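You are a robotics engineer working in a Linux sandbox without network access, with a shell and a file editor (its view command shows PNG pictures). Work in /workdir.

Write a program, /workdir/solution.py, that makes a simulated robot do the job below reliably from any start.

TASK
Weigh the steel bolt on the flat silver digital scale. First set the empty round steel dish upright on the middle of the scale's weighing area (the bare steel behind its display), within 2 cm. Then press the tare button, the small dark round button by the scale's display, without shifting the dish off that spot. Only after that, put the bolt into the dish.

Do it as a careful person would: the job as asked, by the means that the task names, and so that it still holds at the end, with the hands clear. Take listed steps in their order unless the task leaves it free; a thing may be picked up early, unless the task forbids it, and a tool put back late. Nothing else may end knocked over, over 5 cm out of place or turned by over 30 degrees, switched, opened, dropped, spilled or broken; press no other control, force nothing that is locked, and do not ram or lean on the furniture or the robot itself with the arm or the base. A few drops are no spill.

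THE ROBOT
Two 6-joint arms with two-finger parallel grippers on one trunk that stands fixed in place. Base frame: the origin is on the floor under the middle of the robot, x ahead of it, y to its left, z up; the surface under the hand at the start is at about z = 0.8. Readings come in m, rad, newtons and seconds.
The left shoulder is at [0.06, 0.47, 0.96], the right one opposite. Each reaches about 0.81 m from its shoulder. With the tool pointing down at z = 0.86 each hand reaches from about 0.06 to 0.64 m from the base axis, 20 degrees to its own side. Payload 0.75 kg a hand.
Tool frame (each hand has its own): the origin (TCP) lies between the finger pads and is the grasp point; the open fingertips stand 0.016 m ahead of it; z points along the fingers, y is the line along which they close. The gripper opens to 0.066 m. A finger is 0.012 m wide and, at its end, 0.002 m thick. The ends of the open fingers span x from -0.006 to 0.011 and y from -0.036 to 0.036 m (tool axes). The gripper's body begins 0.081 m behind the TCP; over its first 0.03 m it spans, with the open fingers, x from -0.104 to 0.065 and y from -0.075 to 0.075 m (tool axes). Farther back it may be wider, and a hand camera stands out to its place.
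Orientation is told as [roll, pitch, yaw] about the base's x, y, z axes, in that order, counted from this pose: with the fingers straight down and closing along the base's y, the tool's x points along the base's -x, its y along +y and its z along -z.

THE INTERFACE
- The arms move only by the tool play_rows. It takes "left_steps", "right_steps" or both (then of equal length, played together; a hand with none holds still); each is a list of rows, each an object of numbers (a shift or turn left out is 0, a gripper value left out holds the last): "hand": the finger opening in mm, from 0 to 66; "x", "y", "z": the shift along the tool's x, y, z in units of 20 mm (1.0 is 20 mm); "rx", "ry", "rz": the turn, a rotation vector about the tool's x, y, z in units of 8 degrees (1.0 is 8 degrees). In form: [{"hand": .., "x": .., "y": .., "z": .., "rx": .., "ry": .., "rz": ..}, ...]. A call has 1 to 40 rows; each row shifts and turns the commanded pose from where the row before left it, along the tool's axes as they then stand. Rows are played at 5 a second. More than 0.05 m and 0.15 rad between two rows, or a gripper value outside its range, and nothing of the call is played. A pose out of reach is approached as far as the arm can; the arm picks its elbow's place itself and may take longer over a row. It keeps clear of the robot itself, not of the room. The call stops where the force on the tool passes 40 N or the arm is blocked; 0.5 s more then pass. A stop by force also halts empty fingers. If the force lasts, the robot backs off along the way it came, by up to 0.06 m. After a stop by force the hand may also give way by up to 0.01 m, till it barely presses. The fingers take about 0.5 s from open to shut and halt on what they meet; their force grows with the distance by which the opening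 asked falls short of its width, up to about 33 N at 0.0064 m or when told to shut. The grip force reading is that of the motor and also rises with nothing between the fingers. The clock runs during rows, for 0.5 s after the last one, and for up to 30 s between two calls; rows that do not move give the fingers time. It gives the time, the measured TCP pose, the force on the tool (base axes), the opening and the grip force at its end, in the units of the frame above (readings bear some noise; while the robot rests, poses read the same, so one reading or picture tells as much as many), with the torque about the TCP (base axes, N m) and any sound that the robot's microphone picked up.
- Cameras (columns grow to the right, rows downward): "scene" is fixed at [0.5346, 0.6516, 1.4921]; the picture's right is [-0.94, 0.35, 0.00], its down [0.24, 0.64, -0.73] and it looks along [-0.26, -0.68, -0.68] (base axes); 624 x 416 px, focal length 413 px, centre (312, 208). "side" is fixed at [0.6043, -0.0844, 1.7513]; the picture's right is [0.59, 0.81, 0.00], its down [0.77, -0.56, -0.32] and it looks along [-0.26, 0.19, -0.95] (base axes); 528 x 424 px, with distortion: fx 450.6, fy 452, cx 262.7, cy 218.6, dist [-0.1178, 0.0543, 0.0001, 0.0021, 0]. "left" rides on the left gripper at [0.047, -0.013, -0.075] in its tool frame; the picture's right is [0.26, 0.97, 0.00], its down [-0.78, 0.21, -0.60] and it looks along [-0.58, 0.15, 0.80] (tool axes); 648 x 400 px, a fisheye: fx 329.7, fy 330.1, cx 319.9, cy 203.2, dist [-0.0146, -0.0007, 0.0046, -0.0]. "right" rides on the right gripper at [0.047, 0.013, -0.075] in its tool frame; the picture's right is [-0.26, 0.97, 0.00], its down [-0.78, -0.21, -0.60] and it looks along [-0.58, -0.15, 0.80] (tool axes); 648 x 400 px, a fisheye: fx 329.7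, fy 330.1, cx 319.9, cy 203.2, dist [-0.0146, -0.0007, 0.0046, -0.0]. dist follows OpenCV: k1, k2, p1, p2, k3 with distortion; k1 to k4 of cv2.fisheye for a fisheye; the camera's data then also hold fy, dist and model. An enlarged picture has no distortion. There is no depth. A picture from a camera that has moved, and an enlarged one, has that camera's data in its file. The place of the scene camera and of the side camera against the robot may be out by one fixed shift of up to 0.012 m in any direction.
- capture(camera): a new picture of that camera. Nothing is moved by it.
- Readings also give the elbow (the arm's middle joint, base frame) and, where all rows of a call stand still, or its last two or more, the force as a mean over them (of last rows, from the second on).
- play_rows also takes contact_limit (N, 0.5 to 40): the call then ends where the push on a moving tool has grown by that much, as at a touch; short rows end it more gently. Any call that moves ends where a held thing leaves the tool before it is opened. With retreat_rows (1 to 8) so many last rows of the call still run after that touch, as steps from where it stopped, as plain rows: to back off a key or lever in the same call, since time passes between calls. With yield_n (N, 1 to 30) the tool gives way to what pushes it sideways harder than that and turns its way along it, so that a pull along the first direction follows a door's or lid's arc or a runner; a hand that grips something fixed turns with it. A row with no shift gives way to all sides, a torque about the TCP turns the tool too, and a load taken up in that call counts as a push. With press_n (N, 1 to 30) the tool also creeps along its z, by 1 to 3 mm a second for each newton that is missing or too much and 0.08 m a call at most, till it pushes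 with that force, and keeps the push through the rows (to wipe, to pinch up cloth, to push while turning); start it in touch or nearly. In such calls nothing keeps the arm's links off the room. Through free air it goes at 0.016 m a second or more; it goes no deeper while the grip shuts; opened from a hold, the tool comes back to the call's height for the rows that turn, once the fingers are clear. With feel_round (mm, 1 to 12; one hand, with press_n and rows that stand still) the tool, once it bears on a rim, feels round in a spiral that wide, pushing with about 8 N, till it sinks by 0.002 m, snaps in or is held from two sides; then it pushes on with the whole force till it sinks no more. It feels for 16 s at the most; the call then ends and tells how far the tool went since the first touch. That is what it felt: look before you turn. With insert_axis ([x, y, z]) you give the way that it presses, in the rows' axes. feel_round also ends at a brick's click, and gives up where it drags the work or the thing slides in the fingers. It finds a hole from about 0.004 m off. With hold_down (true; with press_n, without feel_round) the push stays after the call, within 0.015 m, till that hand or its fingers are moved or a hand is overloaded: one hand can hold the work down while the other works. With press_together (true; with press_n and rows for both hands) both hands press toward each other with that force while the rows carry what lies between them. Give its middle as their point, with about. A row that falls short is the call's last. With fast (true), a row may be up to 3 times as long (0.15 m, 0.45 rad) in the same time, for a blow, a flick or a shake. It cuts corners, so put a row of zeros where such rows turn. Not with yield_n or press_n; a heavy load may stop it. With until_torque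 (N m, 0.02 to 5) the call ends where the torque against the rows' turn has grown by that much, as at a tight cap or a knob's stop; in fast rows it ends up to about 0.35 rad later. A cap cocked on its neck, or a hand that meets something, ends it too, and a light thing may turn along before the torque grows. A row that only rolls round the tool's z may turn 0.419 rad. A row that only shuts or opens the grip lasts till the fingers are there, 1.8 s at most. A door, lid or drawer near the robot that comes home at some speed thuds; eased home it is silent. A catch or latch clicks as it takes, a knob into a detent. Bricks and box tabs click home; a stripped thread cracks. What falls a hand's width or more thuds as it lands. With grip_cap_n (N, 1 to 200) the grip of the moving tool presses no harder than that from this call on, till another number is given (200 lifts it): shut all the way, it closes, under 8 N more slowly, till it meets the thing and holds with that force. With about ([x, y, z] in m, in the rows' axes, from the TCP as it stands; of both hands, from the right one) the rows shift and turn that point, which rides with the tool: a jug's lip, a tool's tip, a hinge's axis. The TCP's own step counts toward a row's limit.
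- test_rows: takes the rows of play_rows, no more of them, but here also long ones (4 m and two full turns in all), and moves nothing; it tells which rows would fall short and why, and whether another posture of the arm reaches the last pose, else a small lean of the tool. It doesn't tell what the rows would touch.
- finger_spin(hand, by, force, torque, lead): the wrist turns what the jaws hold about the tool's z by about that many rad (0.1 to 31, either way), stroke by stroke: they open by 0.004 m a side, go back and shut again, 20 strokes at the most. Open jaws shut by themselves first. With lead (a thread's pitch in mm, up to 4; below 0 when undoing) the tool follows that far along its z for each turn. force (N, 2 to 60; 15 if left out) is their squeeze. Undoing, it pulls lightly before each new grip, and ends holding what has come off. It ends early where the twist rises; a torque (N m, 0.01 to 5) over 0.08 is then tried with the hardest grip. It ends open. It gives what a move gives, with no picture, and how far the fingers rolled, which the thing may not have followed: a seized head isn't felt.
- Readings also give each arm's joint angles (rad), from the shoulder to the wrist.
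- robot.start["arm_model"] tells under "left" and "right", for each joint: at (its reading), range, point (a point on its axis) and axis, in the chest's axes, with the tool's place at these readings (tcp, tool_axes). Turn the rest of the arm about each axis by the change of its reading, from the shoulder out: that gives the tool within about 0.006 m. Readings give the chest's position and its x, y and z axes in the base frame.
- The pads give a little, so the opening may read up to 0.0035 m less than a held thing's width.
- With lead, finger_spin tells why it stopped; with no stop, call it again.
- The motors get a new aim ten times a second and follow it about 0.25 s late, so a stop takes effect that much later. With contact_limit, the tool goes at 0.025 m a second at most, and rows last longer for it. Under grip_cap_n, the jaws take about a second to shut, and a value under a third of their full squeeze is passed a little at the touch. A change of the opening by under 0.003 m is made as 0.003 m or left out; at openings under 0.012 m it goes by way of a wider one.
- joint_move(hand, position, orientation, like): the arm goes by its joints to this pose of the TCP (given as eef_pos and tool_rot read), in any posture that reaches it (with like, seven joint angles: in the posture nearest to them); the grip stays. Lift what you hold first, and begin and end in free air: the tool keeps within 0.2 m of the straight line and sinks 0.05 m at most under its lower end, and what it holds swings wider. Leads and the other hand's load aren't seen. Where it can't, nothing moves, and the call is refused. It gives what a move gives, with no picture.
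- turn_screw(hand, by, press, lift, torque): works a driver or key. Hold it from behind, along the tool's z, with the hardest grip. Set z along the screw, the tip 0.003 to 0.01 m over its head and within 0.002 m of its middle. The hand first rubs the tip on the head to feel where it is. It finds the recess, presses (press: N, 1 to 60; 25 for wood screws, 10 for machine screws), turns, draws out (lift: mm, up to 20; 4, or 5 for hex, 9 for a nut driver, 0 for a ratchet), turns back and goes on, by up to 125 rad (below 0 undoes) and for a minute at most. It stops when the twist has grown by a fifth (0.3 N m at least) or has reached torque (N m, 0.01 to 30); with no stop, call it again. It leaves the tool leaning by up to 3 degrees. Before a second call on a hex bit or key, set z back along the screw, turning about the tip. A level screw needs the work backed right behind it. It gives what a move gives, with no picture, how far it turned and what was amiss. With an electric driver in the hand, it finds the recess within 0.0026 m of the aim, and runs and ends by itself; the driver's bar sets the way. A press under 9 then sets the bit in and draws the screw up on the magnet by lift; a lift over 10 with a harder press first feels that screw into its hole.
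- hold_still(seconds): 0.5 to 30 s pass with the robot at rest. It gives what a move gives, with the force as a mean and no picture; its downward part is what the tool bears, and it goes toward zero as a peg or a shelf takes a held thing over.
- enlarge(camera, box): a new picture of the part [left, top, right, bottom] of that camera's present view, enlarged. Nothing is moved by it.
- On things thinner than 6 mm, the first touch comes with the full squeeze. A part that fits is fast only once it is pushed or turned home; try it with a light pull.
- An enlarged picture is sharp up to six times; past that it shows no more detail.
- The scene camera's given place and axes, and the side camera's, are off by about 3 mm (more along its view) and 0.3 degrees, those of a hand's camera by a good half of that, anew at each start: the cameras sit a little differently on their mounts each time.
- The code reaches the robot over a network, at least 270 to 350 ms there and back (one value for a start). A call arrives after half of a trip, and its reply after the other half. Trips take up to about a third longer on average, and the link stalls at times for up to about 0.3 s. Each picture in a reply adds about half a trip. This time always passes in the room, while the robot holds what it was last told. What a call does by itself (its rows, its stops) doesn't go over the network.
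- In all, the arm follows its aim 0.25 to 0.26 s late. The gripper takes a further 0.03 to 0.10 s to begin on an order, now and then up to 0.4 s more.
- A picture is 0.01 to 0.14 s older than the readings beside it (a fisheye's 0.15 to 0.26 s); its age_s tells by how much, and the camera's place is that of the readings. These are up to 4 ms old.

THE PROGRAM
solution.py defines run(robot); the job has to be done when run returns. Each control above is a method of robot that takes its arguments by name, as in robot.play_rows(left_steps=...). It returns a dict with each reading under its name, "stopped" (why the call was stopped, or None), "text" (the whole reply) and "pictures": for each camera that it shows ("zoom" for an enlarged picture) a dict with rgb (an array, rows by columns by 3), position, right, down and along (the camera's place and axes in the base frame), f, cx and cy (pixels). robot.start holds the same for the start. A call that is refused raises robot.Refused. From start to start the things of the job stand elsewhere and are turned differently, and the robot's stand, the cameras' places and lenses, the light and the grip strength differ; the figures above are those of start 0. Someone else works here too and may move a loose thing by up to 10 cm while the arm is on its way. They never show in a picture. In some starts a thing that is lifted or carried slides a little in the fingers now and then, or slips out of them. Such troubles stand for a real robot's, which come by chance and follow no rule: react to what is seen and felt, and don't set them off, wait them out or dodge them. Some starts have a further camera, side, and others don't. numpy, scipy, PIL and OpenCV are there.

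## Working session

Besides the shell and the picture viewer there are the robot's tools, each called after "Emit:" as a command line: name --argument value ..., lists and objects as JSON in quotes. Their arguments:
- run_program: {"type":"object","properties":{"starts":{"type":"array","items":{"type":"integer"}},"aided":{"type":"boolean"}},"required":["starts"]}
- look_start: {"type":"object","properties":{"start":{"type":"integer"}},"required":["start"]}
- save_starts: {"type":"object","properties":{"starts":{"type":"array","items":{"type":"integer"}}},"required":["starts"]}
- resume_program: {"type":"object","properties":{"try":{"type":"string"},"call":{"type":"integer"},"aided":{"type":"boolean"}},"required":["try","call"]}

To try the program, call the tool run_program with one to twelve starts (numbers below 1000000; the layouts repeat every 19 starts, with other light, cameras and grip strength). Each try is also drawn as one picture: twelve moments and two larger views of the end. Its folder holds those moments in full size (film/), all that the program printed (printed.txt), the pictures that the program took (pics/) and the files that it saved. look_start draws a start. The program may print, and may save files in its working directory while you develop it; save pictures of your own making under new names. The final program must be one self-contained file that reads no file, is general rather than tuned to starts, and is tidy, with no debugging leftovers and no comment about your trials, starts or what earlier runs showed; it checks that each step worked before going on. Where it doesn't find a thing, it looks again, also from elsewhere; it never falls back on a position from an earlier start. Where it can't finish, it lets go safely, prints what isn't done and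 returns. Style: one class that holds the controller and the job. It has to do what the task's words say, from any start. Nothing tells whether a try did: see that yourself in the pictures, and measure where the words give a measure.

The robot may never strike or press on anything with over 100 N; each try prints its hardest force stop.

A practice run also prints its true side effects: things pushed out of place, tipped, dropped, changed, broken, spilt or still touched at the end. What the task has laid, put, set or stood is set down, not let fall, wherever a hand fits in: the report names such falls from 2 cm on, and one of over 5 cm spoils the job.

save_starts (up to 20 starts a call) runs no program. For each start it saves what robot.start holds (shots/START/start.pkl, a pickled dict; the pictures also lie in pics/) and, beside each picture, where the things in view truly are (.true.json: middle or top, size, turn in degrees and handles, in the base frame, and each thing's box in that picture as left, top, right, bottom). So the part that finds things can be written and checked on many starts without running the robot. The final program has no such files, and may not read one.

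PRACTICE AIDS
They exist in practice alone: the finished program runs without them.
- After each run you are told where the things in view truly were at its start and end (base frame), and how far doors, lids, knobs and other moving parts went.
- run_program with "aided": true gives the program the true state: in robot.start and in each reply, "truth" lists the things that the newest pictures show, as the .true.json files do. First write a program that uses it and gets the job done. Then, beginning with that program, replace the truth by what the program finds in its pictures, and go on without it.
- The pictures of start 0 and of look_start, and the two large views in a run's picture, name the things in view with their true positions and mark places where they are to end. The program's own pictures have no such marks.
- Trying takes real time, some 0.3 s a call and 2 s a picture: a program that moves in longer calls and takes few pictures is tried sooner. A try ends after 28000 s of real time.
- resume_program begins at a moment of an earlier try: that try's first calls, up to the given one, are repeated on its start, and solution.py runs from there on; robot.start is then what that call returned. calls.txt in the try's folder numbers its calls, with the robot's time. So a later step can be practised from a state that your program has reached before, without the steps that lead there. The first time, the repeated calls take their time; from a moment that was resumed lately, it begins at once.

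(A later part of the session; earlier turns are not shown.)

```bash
        return (self.blur(gx * gx - gy * gy, spread) + 2j * self.blur(gx * gy, spread)) / power * seen

    @staticmethod
    def roundness(field, radius):
        """How well the edges follow a circle of that radius (in pixels) about each pixel."""
        reach = int(radius) + 4
        x, y = np.mgrid[-reach:reach + 1, -reach:reach + 1]
        ring = np.exp(-(np.hypot(x, y) - radius) ** 2)
        kernel = ring * np.exp(2j * np.arctan2(y, x)) / ring.sum()
        return sum(cv2.filter2D(part(field), -1, part(kernel), borderType=cv2.BORDER_CONSTANT)
                   for part in (np.real, np.imag))

    @staticmethod
    def patch_mean(image, res, yaw, middle, half):
        """The mean over a rectangle that is turned by yaw (degrees) about each pixel."""
        reach = int(np.hypot(*np.abs(middle) + half) / res) + 1
        x, y = np.mgrid[-reach:reach + 1, -reach:reach + 1] * res
        offsets = (x + 1j * y) * np.exp(-1j * np.radians(yaw)) - complex(*middle)
        kernel = np.prod([np.clip((size - np.abs(offset)) / res + 0.5, 0, 1)
                          for offset, size in zip((offsets.real, offsets.imag), half)], 0)
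        return cv2.filter2D(image, -1, kernel / kernel.sum(), borderType=cv2.BORDER_CONSTANT)

    @staticmethod
    def peaks(score, size, count):
        found = np.argwhere((score == maximum_filter(score, size)) & (score > 0))
        return found[np.argsort(-score[tuple(found.T)])[:count]]

    @staticmethod
    def outline(middle, half, corner, step):
        """Points and outward normals along a level rectangle with round corners, or a circle."""
        inner = np.array(half) - corner
        points, normals = [], []
        for quarter in range(4):
            side = np.array([np.cos(quarter * np.pi / 2), np.sin(quarter * np.pi / 2)])
            along = np.array([-side[1], side[0]])
            length = abs(inner @ along)
            for shift in np.arange(-length + step / 2, length, step):
                points.append(side * (inner + corner) + shift * along)
                normals.append(side)
            count = int(corner * np.pi / 2 / step)
            for angle in (np.arange(count) + 0.5) / max(count, 1) * np.pi / 2:
                normals.append(np.cos(angle) * side + np.sin(angle) * along)
                points.append((side + along) * inner + corner * normals[-1])
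        return np.pad(points, ((0, 0), (0, 1))) + middle, np.pad(normals, ((0, 0), (0, 1)))

    def fit(self, pic, parts, position, axes, slack):
        """Pull a thing's outlines onto the picture's edges; slack is how far it may shift and turn."""
        points, normals = (np.vstack(column) for column in zip(*parts))
        prior, moved = (0.002 / np.asarray(slack)) ** 2, np.zeros(6)
        for reach in (0.008, 0.006, 0.004, 0.003, 0.002, 0.002):
            steps = np.linspace(-reach, reach, 33)
            arms, outward = points @ axes.T, normals @ axes.T
            light, green, seen = self.sample(pic, position + arms[:, None] + steps[:, None] * outward[:, None],
                                             0.0005)
            width = 0.0005 / (steps[1] - steps[0])
            slope = width * np.hypot(*gaussian_filter1d([light, 2 * green], width, order=1, mode='nearest'))
            best = np.argmax(slope * np.exp(-(steps / reach) ** 2), 1)
            strength = slope[np.arange(len(best)), best]
            trust = seen.all(1) * strength ** 2 / (strength ** 2 + 0.012 ** 2)
            rays = position + arms - pic['position']
            planes = np.cross(rays + steps[best, None] * outward, np.cross(axes[:, 2], outward))
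            planes /= np.linalg.norm(planes, axis=1, keepdims=True)
            error, jacobian = (rays * planes).sum(1), np.hstack([planes, np.cross(arms, planes)])
            change = np.zeros(6)
            for _ in range(6):
                weight = trust / (1 + ((error + jacobian @ change) / (0.25 * reach)) ** 2)
                change = -np.linalg.solve(jacobian.T * weight @ jacobian + np.diag(prior),
                                          jacobian.T * weight @ error + prior * moved)
            moved += change
            position, axes = position + change[:3], Rotation.from_rotvec(change[3:]).as_matrix() @ axes
        return position, axes

    # ---------------------------------------------------------------- the arms

    @staticmethod
    def turn(axis, degrees):
        return Rotation.from_euler(axis, degrees, degrees=True).as_matrix()

    def position(self, hand):
        return np.array(self.readings[f'{hand}_eef_pos'])

    def pose(self, hand):
        turned = Rotation.from_euler('xyz', self.readings[f'{hand}_tool_rot'])
        return self.position(hand), turned.as_matrix() @ TOOL_DOWN

    def shoulder(self, hand):
        return np.add(self.robot.start['chest position'], self.robot.start['arm_model'][hand]['point'][1])

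    def in_reach(self, hand, position, axes):
        return np.linalg.norm(position - WRIST_BACK * axes[:, 2] - self.shoulder(hand)) < WRIST_REACH

    def lean(self, hand, point, axes, offset):
        """The pose with point at offset in the tool frame, leaned about it as far as the reach needs."""
        hinge = np.cross(point - self.shoulder(hand), UP)
        for angle in np.radians(np.arange(0, 41, 2)):
            leaned = Rotation.from_rotvec(angle * hinge / np.linalg.norm(hinge)).as_matrix() @ axes
            if self.in_reach(hand, point - leaned @ offset, leaned):
                return point - leaned @ offset, leaned
        raise RuntimeError(f'{np.round(point, 2)} is out of reach')

    def play(self, hand, rows):
        self.readings = self.robot.play_rows(**{f'{hand}_steps': rows})
        if self.readings['stopped']:
            self.aim[hand] = self.pose(hand)
            raise RuntimeError(self.readings['stopped'])

    def move(self, hand, position, axes=None, step=0.03, opening=None):
        """Move the commanded pose along a straight line and let the arm come to rest."""
        start, start_axes = self.aim[hand]
        position, axes = np.asarray(position), start_axes if axes is None else axes
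        turn = Rotation.from_matrix(start_axes.T @ axes).as_rotvec()
        count = int(max(np.linalg.norm(position - start) / step, np.linalg.norm(turn) / 0.12)) + 1
        rows = []
        for done in np.arange(count) / count:
            shift = (position - start) @ start_axes @ Rotation.from_rotvec(turn * done).as_matrix()
            values = np.concatenate([shift / 0.02, np.degrees(turn) / 8]) / count
            rows.append(dict(zip(('x', 'y', 'z', 'rx', 'ry', 'rz'), values.tolist())))
        if opening is not None:
            rows[0]['hand'] = opening
        self.parked.discard(hand)
        self.play(hand, rows + [{'x': 0.0}] * 2)
        self.aim[hand] = position, axes
        if np.linalg.norm(self.position(hand) - position) > 0.045:
            self.aim[hand] = self.pose(hand)
            raise RuntimeError(f'the {hand} hand fell short of its aim')

    def view(self, hand, point, axes, offset, opening=66):
        """With the other hand parked, bring point to offset in the tool frame; gives the tool's axes."""
        self.park(*(other for other in SIDE if other != hand))
        self.hand = hand
        position, axes = self.lean(hand, point, axes, offset)
        self.move(hand, position, axes, opening=opening)
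        return axes

    def park(self, *hands):
        for hand in hands:
            if hand not in self.parked:
                self.move(hand, [0.24, 0.38 * SIDE[hand], 1.06], TOOL_DOWN, opening=66)
                self.parked.add(hand)

    def lift(self, hand, height):
        """Rise to height; a rising arm trails its command."""
        self.move(hand, [*self.aim[hand][0][:2], height + 0.014], step=0.012)

    def feel(self, hand, goal, search, step, way=-UP, firm=3.0):
        """Sink along way to goal, over the last stretch in short steps, and end at a touch or a click.

        Joint friction shows in the force, so a touch is a push that grows while the hand stalls.
        """
        self.move(hand, goal - search * way - SAG * UP, step=0.008)
        free = max(self.readings[f'{hand}_contact_force'][2], 5.5)
        for _ in range(int(search / step) + 10):
            before = self.position(hand)
            ahead = (goal - before) @ way
            if ahead < 0.001:
                return
            sideways = np.clip(goal - before - ahead * way, -0.003, 0.003)
            self.move(hand, self.aim[hand][0] + 0.6 * sideways + min(step, ahead + 0.001) * way)
            push = self.readings[f'{hand}_contact_force'][2] - free
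            stalled = (self.position(hand) - before) @ way < 0.4 * step
            if 'click' in self.readings['text']:
                return
            if push > 9 or (stalled and push > firm):
                break
        self.move(hand, [*self.aim[hand][0][:2], self.position(hand)[2] - SAG / 2])

    def set_opening(self, hand, millimetres):
        self.play(hand, [{'hand': millimetres}] * 3)

    def grip(self, hand, name, thinnest):
        self.set_opening(hand, 0)
        self.holding = True
        self.check_hold(hand, name, thinnest)

    def check_hold(self, hand, name, thinnest):
        if self.readings[f'{hand}_opening'] < thinnest:
            raise RuntimeError(f'the {name} is not in the fingers')

    def release(self, hand, opening):
        """Open and draw back along the fingers."""
        self.set_opening(hand, opening)
        self.holding = False
        position, axes = self.aim[hand]
        self.move(hand, position - 0.085 * axes[:, 2], step=0.015)

    def let_go(self):
        """After trouble: set down whatever the hand still holds, and get clear of the bench."""
        hand = self.hand
        try:
            position = self.position(hand)
            if self.holding and self.readings[f'{hand}_opening'] > 0.001:
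                self.feel(hand, [*position[:2], BENCH_Z + 0.01], position[2] - BENCH_Z - 0.015, 0.003)
                self.release(hand, 30)
            self.holding = False
            self.lift(hand, max(position[2], BENCH_Z + 0.13))
        except (RuntimeError, self.robot.Refused) as trouble:
            print(f'Trouble while getting clear: {trouble}')


def run(robot):
    BoltWeigher(robot).run()
E
cat > tail.py <<'E'


# ---- development only
import pickle, sys, time
class Proxy:
    def __init__(s, robot):
        s.r=robot; s.start=robot.start; s.Refused=robot.Refused; s.log=[]; s.now=robot.start; s.lines=[]; s.n=0; s.truth=robot.start.get('truth')
    def where(s):
        f=sys._getframe(2); names=[]
        while f and f.f_code.co_name!='run':
            if f.f_code.co_name not in('play','move','look','wrapped'): names.append(f.f_code.co_name)
            f=f.f_back
        return '/'.join(names[::-1])
    def play_rows(s,**k):
        r=s.r.play_rows(**k); s.now=r; s.n+=1; h='left' if 'left_steps' in k else 'right'
        s.lines.append(f"{s.n} t={r['time_s']:.0f} {s.where()} {h[0]} p={np.round(np.array(r[h+'_eef_pos'])*1e3,1)} F={r[h+'_contact_force']} op={r[h+'_opening']} "+' '.join(l for l in r['text'].split('\n') if not l.startswith(('left','right','chest','time'))))
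        return r
    def pic(s,r,cam,zoom):
        s.n+=1; tag=s.where()
        s.log.append(dict(n=s.n,tag=tag,cam=cam,zoom=zoom,pic=dict(list(r['pictures'].values())[0]),truth=r.get('truth'),now={k:v for k,v in s.now.items() if k not in('pictures','truth','text')}))
        s.lines.append(f"{s.n} PIC[{len(s.log)-1}] {tag} {cam} "+' '.join(f"{t['name'][-4:]}{t['centre']}t{t.get('tilt')}" for t in r.get('truth') or [] if t['name'] in('bolt','steel parts dish')))
        return r
    def capture(s,**k): return s.pic(s.r.capture(**k),k['camera'],False)
    def enlarge(s,**k): return s.pic(s.r.enlarge(**k),k['camera'],True)
def run(robot):
    P=Proxy(robot); W=BoltWeigher(P)
    def fmt(v):
        if isinstance(v,np.ndarray): return str(np.round(v*1e3,1)) if v.ndim==1 else 'rot'+str(np.round(Rotation.from_matrix(v).as_rotvec(degrees=True),1))
        if isinstance(v,(tuple,list)): return '('+', '.join(map(fmt,v))+')'
        return str(v)
    def wrap(name,extra=lambda:''):
        fn=getattr(W,name)
        def wrapped(*a,**k):
            loc={}
            def prof(fr,ev,arg):
                if ev=='return' and fr.f_code.co_name==name: loc.update(fr.f_locals)
            sys.setprofile(prof) if name.startswith('see') or name in('inspect',) else None
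            try: v=fn(*a,**k)
            finally: sys.setprofile(None)
            sc=loc.get('score'); sc=f" score={np.max(sc):.2f}" if sc is not None else ''
            P.lines.append(f"    {name} -> {fmt(v) if not isinstance(v,dict) else ''}{sc} {extra()}"); return v
        setattr(W,name,wrapped)
    for n in('see_scale','see_dish','see_strips','see_thread','count_digits'): wrap(n)
    wrap('look_at_scale',lambda:fmt(W.scale)+' skew '+fmt(W.skew))
    wrap('inspect',lambda:f'centred={W.centred} tared={W.tared} loaded={W.loaded} clicked={W.clicked}')
    mv=W.move
    def move(hand,*a,**k):
        mv(hand,*a,**k); P.lines[-1]+=' lag='+fmt(W.position(hand)-W.aim[hand][0])
    W.move=move
    fe=W.feel
    def feel(hand,goal,*a,**k):
        P.lines.append('    feel goal '+fmt(np.array(goal))); return fe(hand,goal,*a,**k)
    W.feel=feel
    try: W.run()
    finally:
        pickle.dump(P.log,open('log2.pkl','wb')); open('trace.txt','w').write('\n'.join(P.lines)+'\n')
E
cat > build.sh <<'E'
#!/bin/sh
cd /workdir/dev; if [ "$1" = debug ]; then cat main.py tail.py > ../solution.py; else cp main.py ../solution.py; fi
E
chmod +x build.sh; ./build.sh debug
cat > t10.py <<'E'
from lib import *
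import main, types
class FR:
    Refused=ValueError
    def __init__(s): s.start=start(0)
W=main.BoltWeigher(FR())
for n,tag,cam,p,T,now in items(['check','btn_after','end_check'],shots=False):
    W.readings=now; W.hand=cam; c=T['parts scale']['centre']; W.scale=(np.array([c[0],c[1],.818]),np.eye(3)); pan=W.on_scale(main.PAN)
    W.robot.capture=lambda camera:{'pictures':{camera:p}}
    try: pic=W.look_at_scale()
    except RuntimeError as e: print(n,tag,e); continue
    d=W.see_dish(pic,W.on_scale(main.PAN),.05,.818,.65)
    print(n,tag,W.count_digits(pic),None if d is None else np.round((d-W.on_scale(main.PAN))*1e3)[:2],'true',np.round((np.array(T['steel parts dish']['centre'])-pan)*1e3)[:2])
for n,tag,cam,p,T,now in items(['scene']):
    W.readings=now; pic=W.prepare(p,cam); s=np.array([.42,0,.8]); h=(.26,.46)
    a=W.see_scale(pic,s,h); b=W.see_dish(pic,s,h,.8,.8); c=W.see_strips(pic,s+[0,0,.0085],h)
    print(n,np.round((a[0]-T['parts scale']['centre'])*1e3)[:2],np.round((b-T['steel parts dish']['centre'])*1e3)[:2],np.round((c[0]-T['bolt']['centre'])*1e3)[:2],end=' | ')
E
python3 t10.py
```

```text
003_0 btn_after 1 None true [   0. -295.]
004_9 check None [ 2. -8.] true [ 2. -7.]
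004_9 btn_after 1 None true [ 2. -7.]
004_9 end_check 2 [-4. -6.] true [-1. -5.]
005_1 check None [-13.  -2.] true [-9. -1.]
005_1 btn_after None None true [-9. -1.]
005_1 end_check 2 [-12.  -1.] true [-9. -1.]
005_13 check None [-7.  1.] true [1. 3.]
005_13 btn_after 1 None true [1. 3.]
005_13 end_check 2 [-2.  2.] true [0. 3.]
005_16 check None [ 4. -8.] true [ 5. -8.]
005_16 btn_after the hand does not see the scale
005_16 end_check 2 [  3. -11.] true [  4. -14.]
005_18 check None [2. 2.] true [3. 3.]
005_18 btn_after 1 None true [3. 3.]
005_18 end_check 2 [2. 3.] true [3. 2.]
005_5 check None [ 3. -6.] true [ 5. -5.]
005_5 btn_after None None true [ 5. -5.]
005_5 end_check 1 None true [ 5. -5.]
005_8 check None [-5.  2.] true [-2.  4.]
005_8 btn_after 1 None true [-2.  4.]
005_8 end_check 2 [-5.  2.] true [-2.  2.]
s0 [-1.  6.] [-1.  6.] [-1.  9.] | s1 [-6. -9.] [-7. -9.] [-6. -6.] | s2 [-3.  7.] [-3.  7.] [-3.  6.] | s3 [  8. -12.] [ 8. -9.] [-171.  216.] | s4 [-3. -6.] [-2. -6.] [-1.  0.] | s5 [6. 6.] [5. 7.] [5. 8.] | s6 [ 4. -5.] [ 3. -4.] [ 3. -1.] | s7 [5. 2.] [6. 2.] [0. 0.] | s8 [ 1. -7.] [ 2. -8.] [ -0. -10.] | s9 [-11.  -5.] [-10.  -7.] [-9. -4.] | s10 [-6.  1.] [-6.  1.] [-5.  5.] | s11 [2. 4.] [3. 2.] [1. 5.] | s12 [-2.  1.] [0. 6.] [-1. -2.] | s13 [ 5. -1.] [5. 1.] [3. 0.] | s14 [4. 1.] [5. 1.] [ 5. -0.] | s15 [ 2. -7.] [ 1. -6.] [  1. -11.] | s16 [ 8. -0.] [ 9. -0.] [7. 1.] | s17 [14. -0.] [12. -4.] [21. -3.] | s18 [4. 5.] [5. 5.] [7. 3.] | s19 [1. 8.] [2. 8.] [2. 7.] | 
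```

Emit:
run_program --starts '[24,35,23]' --aided true

```text
start 24: the program ran to its end; ended at 160 s after 92 calls; force stops 0; side effects: none; picture: runs/006_start24/film.png
truly, at the start (base frame, m): steel parts dish middle [0.454, -0.282, 0.821], turned -65.0 degrees; parts scale pan top [0.532, 0.0, 0.818], turned -90.0 degrees; parts scale tare button middle [0.428, -0.055, 0.819], slid to -0.0 (shut 0.0, open 0.002); bolt middle [0.583, 0.262, 0.81], turned 105.0 degrees; screw dish top [0.454, -0.282, 0.814], turned -65.0 degrees; nut middle [0.454, 0.19, 0.804], turned -90.0 degrees; parts scale middle [0.514, 0.0, 0.809], turned -90.0 degrees
truly, at the end (base frame, m): steel parts dish middle [0.526, 0.002, 0.839], turned -30.0 degrees; parts scale pan top [0.532, 0.0, 0.818], turned -90.0 degrees; parts scale tare button middle [0.428, -0.055, 0.819], slid to -0.0 (shut 0.0, open 0.002); bolt middle [0.518, 0.004, 0.84], turned 134.0 degrees; screw dish top [0.526, 0.002, 0.832], turned -30.0 degrees; nut middle [0.454, 0.19, 0.804], turned -90.0 degrees; start button middle [0.595, 0.382, 0.862], slid to -0.0 (shut 0.0, open 0.004); cell lamp switch middle [0.595, 0.332, 0.867], turned to 90.0 degrees (shut 0.0, open 90.0); reset button middle [0.595, 0.428, 0.862], slid to -0.0 (shut 0.0, open 0.004); shuttle switch middle [0.595, 0.482, 0.867], turned to 0.0 degrees (shut 0.0, open 90.0); bench emergency stop middle [0.603, 0.545, 0.899], slid to 0.0 (shut 0.0, open 0.007)
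truly, parts that move: parts scale tare button slides from 0 (shut) to 2 (open) mm: -0 at the start, -0 to 0.8 on the way, -0 at the end; start button slides from 0 (shut) to 4 (open) mm: -0 at the start, -0 to -0 on the way, -0 at the end; cell lamp switch turns from 0 (shut) to 90 (open) degrees: 90 at the start, 90 to 90 on the way, 90 at the end; reset button slides from 0 (shut) to 4 (open) mm: -0 at the start, -0 to -0 on the way, -0 at the end; shuttle switch turns from 0 (shut) to 90 (open) degrees: 0 at the start, 0 to 0 on the way, 0 at the end; bench emergency stop slides from 0 (shut) to 7 (open) mm: 0 at the start, 0 to 0 on the way, 0 at the end; tools drawer slides from 0 (shut) to 400 (open) mm: 0 at the start, 0 to 0 on the way, 0 at the end; spares drawer slides from 0 (shut) to 400 (open) mm: 0 at the start, 0 to 0 on the way, 0 at the end
Done: the bolt is on the tared scale.

start 35: the program ran to its end; ended at 184 s after 112 calls; force stops 0; side effects: none; picture: runs/006_start35/film.png
truly, at the start (base frame, m): steel parts dish middle [0.487, -0.269, 0.821], turned -6.0 degrees; parts scale pan top [0.44, 0.05, 0.818], turned -90.0 degrees; parts scale tare button middle [0.336, -0.005, 0.819], slid to -0.0 (shut 0.0, open 0.002); bolt middle [0.479, 0.174, 0.809], turned -6.0 degrees; screw dish top [0.487, -0.269, 0.814], turned -6.0 degrees; parts scale middle [0.422, 0.05, 0.809], turned -90.0 degrees; nut middle [0.362, 0.24, 0.804], turned -90.0 degrees; valve housing middle [0.597, 0.172, 0.819], turned -89.0 degrees; valve housing middle [0.595, 0.266, 0.819], turned -89.0 degrees; cell lamp switch middle [0.545, 0.382, 0.867], turned to 90.0 degrees (shut 0.0, open 90.0); part tray middle [0.632, 0.22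, 0.808], turned -89.0 degrees; part tray middle [0.634, 0.0, 0.808], turned -92.0 degrees; dust plug middle [0.67, 0.059, 0.835], turned -92.0 degrees; valve housing middle [0.669, 0.174, 0.819], turned -89.0 degrees; valve housing middle [0.672, 0.046, 0.819], turned -92.0 degrees; dust plug middle [0.667, -0.035, 0.835], turned -92.0 degrees
truly, at the end (base frame, m): steel parts dish middle [0.432, 0.051, 0.839], turned 24.0 degrees; parts scale pan top [0.44, 0.05, 0.818], turned -90.0 degrees; parts scale tare button middle [0.336, -0.005, 0.819], slid to -0.0 (shut 0.0, open 0.002); bolt middle [0.428, 0.047, 0.841], turned -54.0 degrees; screw dish top [0.432, 0.051, 0.832], turned 24.0 degrees; nut middle [0.362, 0.24, 0.804], turned -90.0 degrees; cell lamp switch middle [0.545, 0.382, 0.867], turned to 90.0 degrees (shut 0.0, open 90.0); start button middle [0.545, 0.432, 0.862], slid to -0.0 (shut 0.0, open 0.004); reset button middle [0.545, 0.478, 0.862], slid to -0.0 (shut 0.0, open 0.004); shuttle switch middle [0.545, 0.532, 0.867], turned to 0.0 degrees (shut 0.0, open 90.0); bench emergency stop middle [0.553, 0.595, 0.899], slid to 0.0 (shut 0.0, open 0.007); route card middle [0.54, -0.47, 0.801], turned -87.0 degrees; valve housing middle [0.595, 0.266, 0.819], turned -89.0 degrees; code reader middle [0.646, -0.299, 0.883], turned -160.0 degrees
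truly, parts that move: parts scale tare button slides from 0 (shut) to 2 (open) mm: -0 at the start, -0 to 1.2 on the way, -0 at the end; cell lamp switch turns from 0 (shut) to 90 (open) degrees: 90 at the start, 90 to 90 on the way, 90 at the end; start button slides from 0 (shut) to 4 (open) mm: -0 at the start, -0 to -0 on the way, -0 at the end; reset button slides from 0 (shut) to 4 (open) mm: -0 at the start, -0 to -0 on the way, -0 at the end; shuttle switch turns from 0 (shut) to 90 (open) degrees: 0 at the start, 0 to 0 on the way, 0 at the end; bench emergency stop slides from 0 (shut) to 7 (open) mm: 0 at the start, 0 to 0 on the way, 0 at the end; tools drawer slides from 0 (shut) to 400 (open) mm: 0 at the start, 0 to 0 on the way, 0 at the end; ultrasonic bath timer knob turns from 0 (shut) to 270 (open) degrees: 0 at the start, 0 to 0 on the way, 0 at the end
Trouble: the bolt is no longer where it was
Done: the bolt is on the tared scale.

start 23: the program ran to its end; ended at 203 s after 118 calls; force stops 0; side effects: none; picture: runs/006_start23/film.png
truly, at the start (base frame, m): steel parts dish middle [0.321, -0.282, 0.821], turned 69.0 degrees; parts scale pan top [0.317, 0.0, 0.818], turned -90.0 degrees; parts scale tare button middle [0.213, -0.055, 0.819], slid to -0.0 (shut 0.0, open 0.002); bolt middle [0.354, 0.187, 0.809], turned -79.0 degrees; screw dish top [0.321, -0.282, 0.814], turned 69.0 degrees; parts scale middle [0.299, 0.0, 0.809], turned -90.0 degrees; valve housing middle [0.474, 0.122, 0.819], turned -89.0 degrees; nut middle [0.239, 0.19, 0.804], turned -90.0 degrees; dust plug middle [0.547, 0.009, 0.835], turned -92.0 degrees; valve housing middle [0.472, 0.216, 0.819], turned -88.0 degrees;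 code reader middle [0.523, -0.349, 0.883], turned -160.0 degrees; part tray middle [0.509, 0.17, 0.808], turned -88.0 degrees; valve housing middle [0.546, 0.124, 0.819], turned -89.0 degrees; valve housing middle [0.549, -0.004, 0.819], turned -92.0 degrees; part tray middle [0.511, -0.05, 0.808], turned -92.0 degrees; sponge middle [0.509, -0.24, 0.816]
truly, at the end (base frame, m): steel parts dish middle [0.317, 0.001, 0.839], turned 88.0 degrees; parts scale pan top [0.317, 0.0, 0.818], turned -90.0 degrees; parts scale tare button middle [0.213, -0.055, 0.819], slid to -0.0 (shut 0.0, open 0.002); bolt middle [0.329, 0.025, 0.841], turned -60.0 degrees; screw dish top [0.317, 0.001, 0.832], turned 88.0 degrees; nut middle [0.239, 0.19, 0.804], turned -90.0 degrees; code reader middle [0.523, -0.349, 0.883], turned -160.0 degrees; start button middle [0.545, 0.382, 0.862], slid to -0.0 (shut 0.0, open 0.004); cell lamp switch middle [0.545, 0.332, 0.867], turned to 90.0 degrees (shut 0.0, open 90.0); reset button middle [0.545, 0.428, 0.862], slid to -0.0 (shut 0.0, open 0.004); shuttle switch middle [0.545, 0.482, 0.867], turned to 0.0 degrees (shut 0.0, open 90.0); valve housing middle [0.472, 0.216, 0.819], turned -88.0 degrees; bench emergency stop middle [0.553, 0.545, 0.899], slid to 0.0 (shut 0.0, open 0.007); sponge middle [0.509, -0.24, 0.816]; valve housing middle [0.544, 0.218, 0.819], turned -89.0 degrees; valve housing middle [0.474, 0.122, 0.819], turned -89.0 degrees
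truly, parts that move: parts scale tare button slides from 0 (shut) to 2 (open) mm: -0 at the start, -0 to 1.7 on the way, -0 at the end; start button slides from 0 (shut) to 4 (open) mm: -0 at the start, -0 to -0 on the way, -0 at the end; cell lamp switch turns from 0 (shut) to 90 (open) degrees: 90 at the start, 90 to 90 on the way, 90 at the end; reset button slides from 0 (shut) to 4 (open) mm: -0 at the start, -0 to -0 on the way, -0 at the end; shuttle switch turns from 0 (shut) to 90 (open) degrees: 0 at the start, 0 to 0 on the way, 0 at the end; bench emergency stop slides from 0 (shut) to 7 (open) mm: 0 at the start, 0 to 0 on the way, 0 at the end; tools drawer slides from 0 (shut) to 400 (open) mm: 0 at the start, 0 to 0 on the way, 0 at the end
Trouble: the dish is no longer where it was
Trouble: the hand does not see the scale
Trouble: the hand does not see the scale
Done: the bolt is on the tared scale.
```

```bash
cd /workdir
cut -c1-190 runs/006_start24/trace.txt
```

```text
1 t=3 inspect/find_scale/overviews/park l p=[ 241.   380.7 1058.3] F=[9.5, -6.6, 4.5] op=0.066  lag=[ 1.   0.7 -1.7]
2 t=6 inspect/find_scale/overviews/park r p=[ 242.9 -378.  1059.7] F=[9.6, 5.1, 4.3] op=0.066  lag=[ 2.9  2.  -0.3]
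3 PIC[0] inspect/find_scale/overviews/capture scene dish[0.454, -0.282, 0.821]t0 bolt[0.583, 0.262, 0.81]t3
    see_scale -> ([511.1 -10.5 818.2], rot[ 0.1  0.1 -0.2]) score=1.46 
4 t=11 inspect/view r p=[400.9 -27.8 974.1] F=[-14.6, -20.6, -5.2] op=0.066  lag=[ 0.5 -1.6  1.9]
5 PIC[1] inspect/look_at_scale/capture right dish[0.454, -0.282, 0.821]t0 bolt[0.583, 0.262, 0.81]t3
    see_scale -> ([519.4   7.  817.2], rot[ 0.4 -2.4  1. ]) score=1.07 
    look_at_scale ->  ([513.3   3.6 818. ], rot[ 0.   0.  -0.2]) skew rot[-0.4  2.4 -1.1]
    see_dish -> None score=0.32 
    count_digits -> 1 
    inspect -> None centred=False tared=False loaded=False clicked=None
6 t=16 move_dish/find_dish/overviews/park r p=[ 241.9 -379.5 1058.9] F=[10.1, 6.9, 4.2] op=0.066  lag=[ 1.9  0.5 -1.1]
7 PIC[2] move_dish/find_dish/overviews/capture scene dish[0.454, -0.282, 0.821]t0 bolt[0.583, 0.262, 0.81]t3
    see_dish -> [ 451.8 -291.2  800. ] score=1.46 
8 t=19 move_dish/take_dish/view r p=[ 355.1 -306.6  972.7] F=[-1.1, -2.5, 5.0] op=0.066  lag=[-0.7  0.3  5.2]
9 PIC[3] move_dish/take_dish/capture right dish[0.454, -0.282, 0.821]t0 bolt[0.583, 0.262, 0.81]t3
    see_dish -> [ 459.1 -280.5  800. ] score=1.16 
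10 t=21 move_dish/take_dish r p=[ 408.3 -348.8  887.1] F=[-2.2, 1.3, 6.6] op=0.045  lag=[0.8 2.9 5. ]
11 PIC[4] move_dish/take_dish/capture right dish[0.454, -0.282, 0.821]t0 bolt[0.583, 0.262, 0.81]t3
    see_dish -> [ 453.3 -282.8  800. ] score=0.61 
    feel goal [ 421.2 -342.2  834. ]
12 t=24 move_dish/take_dish/feel/feel r p=[ 412.  -347.5  864.9] F=[1.3, -0.1, 6.9] op=0.045  lag=[1.6 1.7 5.4]
13 t=25 move_dish/take_dish/feel/feel r p=[ 413.2 -347.1  858.7] F=[0.9, -1.5, 6.7] op=0.045  lag=[1.6 1.7 5.2]
14 t=27 move_dish/take_dish/feel/feel r p=[ 414.1 -346.9  851.9] F=[-3.2, -1.1, 7.1] op=0.045  lag=[0.8 1.  4.1]
15 t=28 move_dish/take_dish/feel/feel r p=[ 414.5 -345.6  845.3] F=[-7.7, -2.8, 5.8] op=0.045  lag=[-1.2  0.8  2.8]
16 t=30 move_dish/take_dish/feel/feel r p=[ 416.7 -344.3  839.4] F=[-9.4, -3.1, 3.7] op=0.045  lag=[-2.4  0.4  1.9]
17 t=31 move_dish/take_dish/feel/feel r p=[ 419.8 -342.6  834.4] F=[-9.7, -2.9, 5.4] op=0.045  lag=[-2.6  0.5  1.9]
18 t=33 move_dish/take_dish/grip/set_opening r p=[ 420.4 -341.9  833.4] F=[-9.3, -2.2, 4.2] op=0.0033 
19 t=35 move_dish/lift r p=[ 417.  -342.9  879.8] F=[0.9, 1.6, -14.3] op=0.0033  lag=[ -5.4   0.2 -14.6]
20 t=40 move_dish r p=[528.3 -71.  876.5] F=[-20.6, -16.2, -3.2] op=0.0033  lag=[-0.5 -4.6 -3.9]
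    feel goal [528.8 -66.4 839.4]
21 t=42 move_dish/feel/feel r p=[530.5 -67.8 856.3] F=[0.4, 0.7, 2.4] op=0.0033  lag=[ 1.7 -1.4  0.9]
22 t=43 move_dish/feel/feel r p=[529.6 -66.9 854.2] F=[3.3, 1.1, 2.3] op=0.0033  lag=[ 1.8 -1.3  1.3]
23 t=45 move_dish/feel/feel r p=[529.2 -66.8 850.7] F=[-1.4, -1.6, 3.1] op=0.0033  lag=[ 1.8 -1.5  0.3]
24 t=46 move_dish/feel/feel r p=[529.6 -66.5 850.2] F=[3.6, 2.2, 4.7] op=0.0033  lag=[ 2.5 -1.4  2.3]
25 t=48 move_dish/feel/feel r p=[530.4 -66.7 848.8] F=[2.4, -0.3, 5.6] op=0.0033  lag=[ 3.7 -1.6  3.4]
26 t=49 move_dish/feel/feel r p=[530.8 -66.5 848.5] F=[12.1, 6.5, 10.0] op=0.0033  lag=[ 5.1 -1.6  5.6]
27 t=51 move_dish/feel/feel r p=[530.8 -66.3 848.7] F=[-0.2, -2.7, 3.9] op=0.0033  lag=[ 5.1 -1.4  3.2]
28 t=52 move_dish/release/set_opening r p=[527.7 -64.3 847.9] F=[-9.4, -8.2, 1.1] op=0.0363 
29 t=55 move_dish/release r p=[511.1 -92.2 905.2] F=[19.0, 15.8, -2.8] op=0.0363  lag=[  0.1   1.4 -19. ]
30 t=57 inspect/view r p=[400.8 -18.3 972.5] F=[-13.2, -20.1, -5.6] op=0.066  lag=[ 1.6 -2.1  3.4]
31 PIC[5] inspect/look_at_scale/capture right dish[0.526, 0.0, 0.839]t0 bolt[0.583, 0.262, 0.81]t3
    see_scale -> ([519.6   6.4 816.5], rot[ 0.2 -2.   0.6]) score=1.12 
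    look_at_scale ->  ([514.4   4.4 818. ], rot[ 0.   0.  -0.2]) skew rot[-0.2  2.  -0.8]
    see_dish -> [525.3   5.  818. ] score=1.04 
    count_digits -> 3 
    inspect -> None centred=True tared=False loaded=False clicked=None
32 t=60 press_tare/view r p=[427.2 -49.6 878.9] F=[0.1, 1.1, 5.1] op=0.0441  lag=[1.  1.8 5.7]
33 PIC[6] press_tare/look_at_scale/capture right dish[0.526, 0.0, 0.839]t0 bolt[0.583, 0.262, 0.81]t3
    see_scale -> ([514.9   6.8 815.2], rot[ 0.7 -0.5  1.3]) score=0.80 
    look_at_scale ->  ([515.8   3.7 818. ], rot[ 0.   0.  -0.2]) skew rot[-0.7  0.5 -1.5]
34 t=62 press_tare/set_opening r p=[427.1 -49.9 878.3] F=[-7.4, -8.1, 1.2] op=0.0 
    feel goal [432.2 -49.6 827.5]
35 t=65 press_tare/feel/feel r p=[430.9 -47.9 846. ] F=[-9.6, -9.6, 2.7] op=0.0  lag=[-1.3  1.7  4.5]
36 t=66 press_tare/feel/feel r p=[433.3 -48.2 844.7] F=[3.4, 4.2, 4.7] op=0.0  lag=[0.3 2.4 4.7]
37 t=68 press_tare/feel/feel r p=[433.2 -48.5 843.6] F=[2.9, 3.2, 5.6] op=0.0  lag=[0.8 3.  5.1]
38 t=69 press_tare/feel/feel r p=[432.1 -50.1 840.3] F=[4.3, 5.9, 4.1] op=0.0  lag=[0.3 2.1 3.3]
39 t=70 press_tare/feel/feel r p=[432.2 -50.2 839.9] F=[1.3, 3.5, 3.9] op=0.0  lag=[0.4 1.7 4.4]
40 t=72 press_tare/feel/feel r p=[432.3 -50.  839.6] F=[0.4, 0.0, 4.7] op=0.0  lag=[0.4 1.5 5.6]
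41 t=73 press_tare/feel/feel r p=[432.1 -50.5 837. ] F=[-8.4, -10.0, 2.3] op=0.0  lag=[0.3 0.8 4.5]
42 t=75 press_tare/feel/feel r p=[432.4 -50.3 836.6] F=[-4.9, -5.7, 3.7] op=0.0  lag=[0.5 0.5 5.6]
43 t=76 press_tare/feel/feel r p=[432.6 -50.  835.4] F=[-6.9, -8.3, 4.7] op=0.0  lag=[0.8 0.3 5.9]
44 t=78 press_tare/feel/feel r p=[432.9 -49.7 834.9] F=[-7.2, -8.5, 4.8] op=0.0 heard: click lag=[1.4 0.4 6.9]
45 t=80 press_tare/lift r p=[430.8 -52.1 879.7] F=[0.2, 0.4, -7.4] op=0.0  lag=[ -0.7  -2.  -21.8]
46 t=83 inspect/view r p=[403.  -15.9 947.1] F=[0.2, -0.7, -6.6] op=0.0657  lag=[  1.4   0.  -22. ]
47 PIC[7] inspect/look_at_scale/capture right dish[0.526, 0.0, 0.839]t0 bolt[0.583, 0.262, 0.81]t3
    see_scale -> ([517.8   6.9 816.5], rot[ 0.7 -0.9  0.9]) score=0.99 
    look_at_scale ->  ([516.1   3.1 818. ], rot[ 0.   0.  -0.2]) skew rot[-0.7  0.9 -1.1]
    see_dish -> [526.5   4.1 818. ] score=0.91 
    count_digits -> 1 
    inspect -> None centred=True tared=True loaded=False clicked=True
48 t=87 move_bolt/find_bolt/overviews/park r p=[ 242.9 -378.6 1059.5] F=[9.8, 6.0, 3.8] op=0.0657  lag=[ 2.9  1.4 -0.5]
49 PIC[8] move_bolt/find_bolt/overviews/capture scene dish[0.526, 0.0, 0.839]t0 bolt[0.583, 0.262, 0.81]t3
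    see_strips -> ([576.3 259.3 808.5], [502.8 109.3 808.5], [570.3 391.3 808.5]) score=0.57 
50 t=92 move_bolt/find_bolt/view l p=[533.6 261.3 997.3] F=[-23.7, 8.4, -7.3] op=0.066  lag=[-1.5 -0.4  0. ]
51 PIC[9] move_bolt/find_bolt/capture left dish[0.526, 0.0, 0.839]t0 bolt[0.583, 0.262, 0.81]t3
    see_strips -> ([583.  267.5 808.5], [578.5 354.5 808.5], [683.5 215.  808.5]) score=0.45 
52 PIC[10] move_bolt/find_bolt/see_bolt/see_thread/enlarge/enlarge left dish[0.526, 0.0, 0.839]t0 bolt[0.583, 0.262, 0.81]t3
    see_thread -> ([582.1 268.6 808.5], 108) score=0.59 
53 t=97 move_bolt/take_bolt/view l p=[578.1 267.9 910.3] F=[1.6, -1.1, 3.8] op=0.03  lag=[-0.7 -2.   1.9]
54 PIC[11] move_bolt/take_bolt/capture left dish[0.526, 0.0, 0.839]t0 bolt[0.583, 0.262, 0.81]t3
55 PIC[12] move_bolt/take_bolt/see_thread/enlarge/enlarge left dish[0.526, 0.0, 0.839]t0 bolt[0.583, 0.262, 0.81]t3
    see_thread -> ([580.2 269.7 808.5], 108) score=0.57 
56 t=99 move_bolt/take_bolt/view l p=[580.9 267.5 859.3] F=[-5.3, 2.9, 4.0] op=0.03  lag=[ 0.7 -2.2  2.8]
57 PIC[13] move_bolt/take_bolt/capture left dish[0.526, 0.0, 0.839]t0 bolt[0.583, 0.262, 0.81]t3
58 PIC[14] move_bolt/take_bolt/see_thread/enlarge/enlarge left dish[0.526, 0.0, 0.839]t0 bolt[0.583, 0.262, 0.81]t3
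    see_thread -> ([581.3 265.8 808.5], 108) score=0.50 
    feel goal [582.1 263.4 809. ]
59 t=103 move_bolt/take_bolt/feel/feel l p=[582.6 262.9 832.4] F=[-6.3, 2.3, 3.4] op=0.03  lag=[ 0.5 -0.5  4.4]
60 t=104 move_bolt/take_bolt/feel/feel l p=[582.9 262.4 830.9] F=[5.1, -1.0, 5.1] op=0.03  lag=[ 1.1 -1.3  4.9]
61 t=106 move_bolt/take_bolt/feel/feel l p=[582.2 262.8 828.6] F=[7.0, -2.0, 3.7] op=0.03  lag=[ 0.9 -1.5  4.6]
62 t=107 move_bolt/take_bolt/feel/feel l p=[580.9 263.3 825.3] F=[6.6, -3.2, 4.5] op=0.03  lag=[-0.3 -1.4  3.3]
63 t=108 move_bolt/take_bolt/feel/feel l p=[580.9 263.3 824.9] F=[-3.4, 0.9, 4.6] op=0.03  lag=[-1.  -1.5  4.9]
64 t=110 move_bolt/take_bolt/feel/feel l p=[581.2 263.1 822.7] F=[-1.7, 0.8, 4.9] op=0.03  lag=[-1.4 -1.8  4.7]
65 t=111 move_bolt/take_bolt/feel/feel l p=[580.3 263.4 817.3] F=[-21.1, 8.2, 2.1] op=0.03  lag=[-2.8 -1.7  1.3]
66 t=113 move_bolt/take_bolt/feel/feel l p=[580.7 263.3 816.5] F=[-21.8, 9.0, 3.9] op=0.03  lag=[-3.5 -1.8  2.5]
67 t=114 move_bolt/take_bolt/feel/feel l p=[581.4 263.3 816.5] F=[-17.9, 6.9, 6.0] op=0.0297  lag=[-3.6 -1.8  4.5]
68 t=116 move_bolt/take_bolt/feel/feel l p=[583.6 263.  816.4] F=[-25.4, 9.3, 7.1] op=0.0294  lag=[-1.8 -2.2  6.4]
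69 t=117 move_bolt/take_bolt/feel/feel l p=[584.  263.  816.3] F=[0.0, 0.0, 10.1] op=0.0294  lag=[-0.5 -2.5  8.3]
70 t=119 move_bolt/take_bolt/feel/feel l p=[583.9 262.9 816.3] F=[2.8, -1.8, 6.3] op=0.0294  lag=[-0.6 -2.6  3. ]
71 t=120 move_bolt/take_bolt/grip/set_opening l p=[584.5 263.4 816.6] F=[-0.2, 0.5, 4.6] op=0.0084 
72 t=123 move_bolt/lift l p=[579.8 264.5 896.2] F=[-1.5, -0.5, -8.7] op=0.0084  lag=[ -4.7  -1.  -25. ]
73 t=127 move_bolt l p=[521.5  15.7 905.1] F=[-12.0, 11.5, 0.0] op=0.0084  lag=[-1.9  2.1  0.9]
    feel goal [523.4  13.6 840. ]
74 t=130 move_bolt/feel/feel l p=[523.5  13.8 865.3] F=[3.2, -3.9, 5.1] op=0.0084  lag=[0.1 0.2 7.3]
75 t=131 move_bolt/feel/feel l p=[523.4  13.8 862. ] F=[0.1, 0.5, 3.5] op=0.0084  lag=[0.  0.3 6. ]
76 t=133 move_bolt/feel/feel l p=[523.5  13.5 860.6] F=[-0.9, 1.1, 4.2] op=0.0084  lag=[0.1 0.1 6.6]
77 t=134 move_bolt/feel/feel l p=[523.5  13.4 859.7] F=[2.1, -1.2, 4.7] op=0.0084  lag=[ 0.2 -0.1  7.7]
78 t=136 move_bolt/feel/feel l p=[523.7  13.4 856.1] F=[-0.2, -0.6, 5.1] op=0.0084  lag=[ 0.4 -0.2  6.1]
79 t=137 move_bolt/feel/feel l p=[522.9  13.8 854. ] F=[5.0, -4.0, 5.3] op=0.0084  lag=[-0.2  0.1  6. ]
80 t=138 move_bolt/feel/feel l p=[523.3  13.4 853.5] F=[0.9, -2.6, 6.9] op=0.0084  lag=[-0.1 -0.2  7.5]
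81 t=140 move_bolt/feel/feel l p=[524.6  12.6 853.5] F=[4.2, -4.6, 7.3] op=0.0084  lag=[ 1.1 -1.1  9.5]
82 t=141 move_bolt/feel/feel l p=[524.2  12.8 851.1] F=[8.8, -9.0, 5.9] op=0.0084  lag=[ 1.4 -1.6  9.1]
83 t=143 move_bolt/feel/feel l p=[524.   13.1 849.7] F=[9.3, -8.4, 6.3] op=0.0084  lag=[ 1.7 -1.7  9.7]
84 t=144 move_bolt/feel/feel l p=[523.7  13.4 848.5] F=[10.7, -9.8, 7.6] op=0.0084  lag=[ 1.7 -1.8 10.5]
85 t=146 move_bolt/feel/feel l p=[524.   13.2 848.4] F=[13.1, -11.5, 9.6] op=0.0084  lag=[ 2.2 -2.1 12.4]
86 t=147 move_bolt/feel/feel l p=[523.2  13.8 848.5] F=[7.6, -7.3, 2.2] op=0.0084  lag=[ 1.4 -1.5  3.1]
87 t=149 move_bolt/release/set_opening l p=[522.4  12.7 848.7] F=[-4.3, 3.8, 0.2] op=0.0264 
88 t=152 move_bolt/release l p=[494.4  41.7 905.1] F=[16.8, -16.5, -3.0] op=0.0264  lag=[ -0.9   0.3 -16.7]
89 t=154 inspect/view l p=[401.4  26.2 953.5] F=[-1.0, 2.2, -7.3] op=0.066  lag=[ -0.4   3.  -15.4]
90 PIC[15] inspect/look_at_scale/capture left dish[0.526, 0.002, 0.839]t0 bolt[0.518, 0.004, 0.84]t60
    see_scale -> ([516.1   1.8 817.4], rot[ 2.4 -0.4 -1. ]) score=1.14 
    look_at_scale ->  ([515.6  -2.1 818. ], rot[ 0.   0.  -0.2]) skew rot[-2.4  0.4  0.9]
    see_dish -> [5.252e+02 2.000e-01 8.180e+02] score=1.04 
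    count_digits -> 2 
    see_strips -> ([519.8   2.1 840.5], [579.8  -2.4 840.5], [468.8  32.1 840.5]) score=0.54 
91 PIC[16] inspect/see_bolt/see_thread/enlarge/enlarge left dish[0.526, 0.002, 0.839]t0 bolt[0.518, 0.004, 0.84]t60
    see_thread -> ([516.9   7.2 840.5], 132) score=0.65 
    inspect -> None centred=True tared=True loaded=True clicked=True
92 t=160 park l p=[ 242.6  381.4 1060.4] F=[9.7, -5.3, 4.0] op=0.066  lag=[2.6 1.4 0.4]
```

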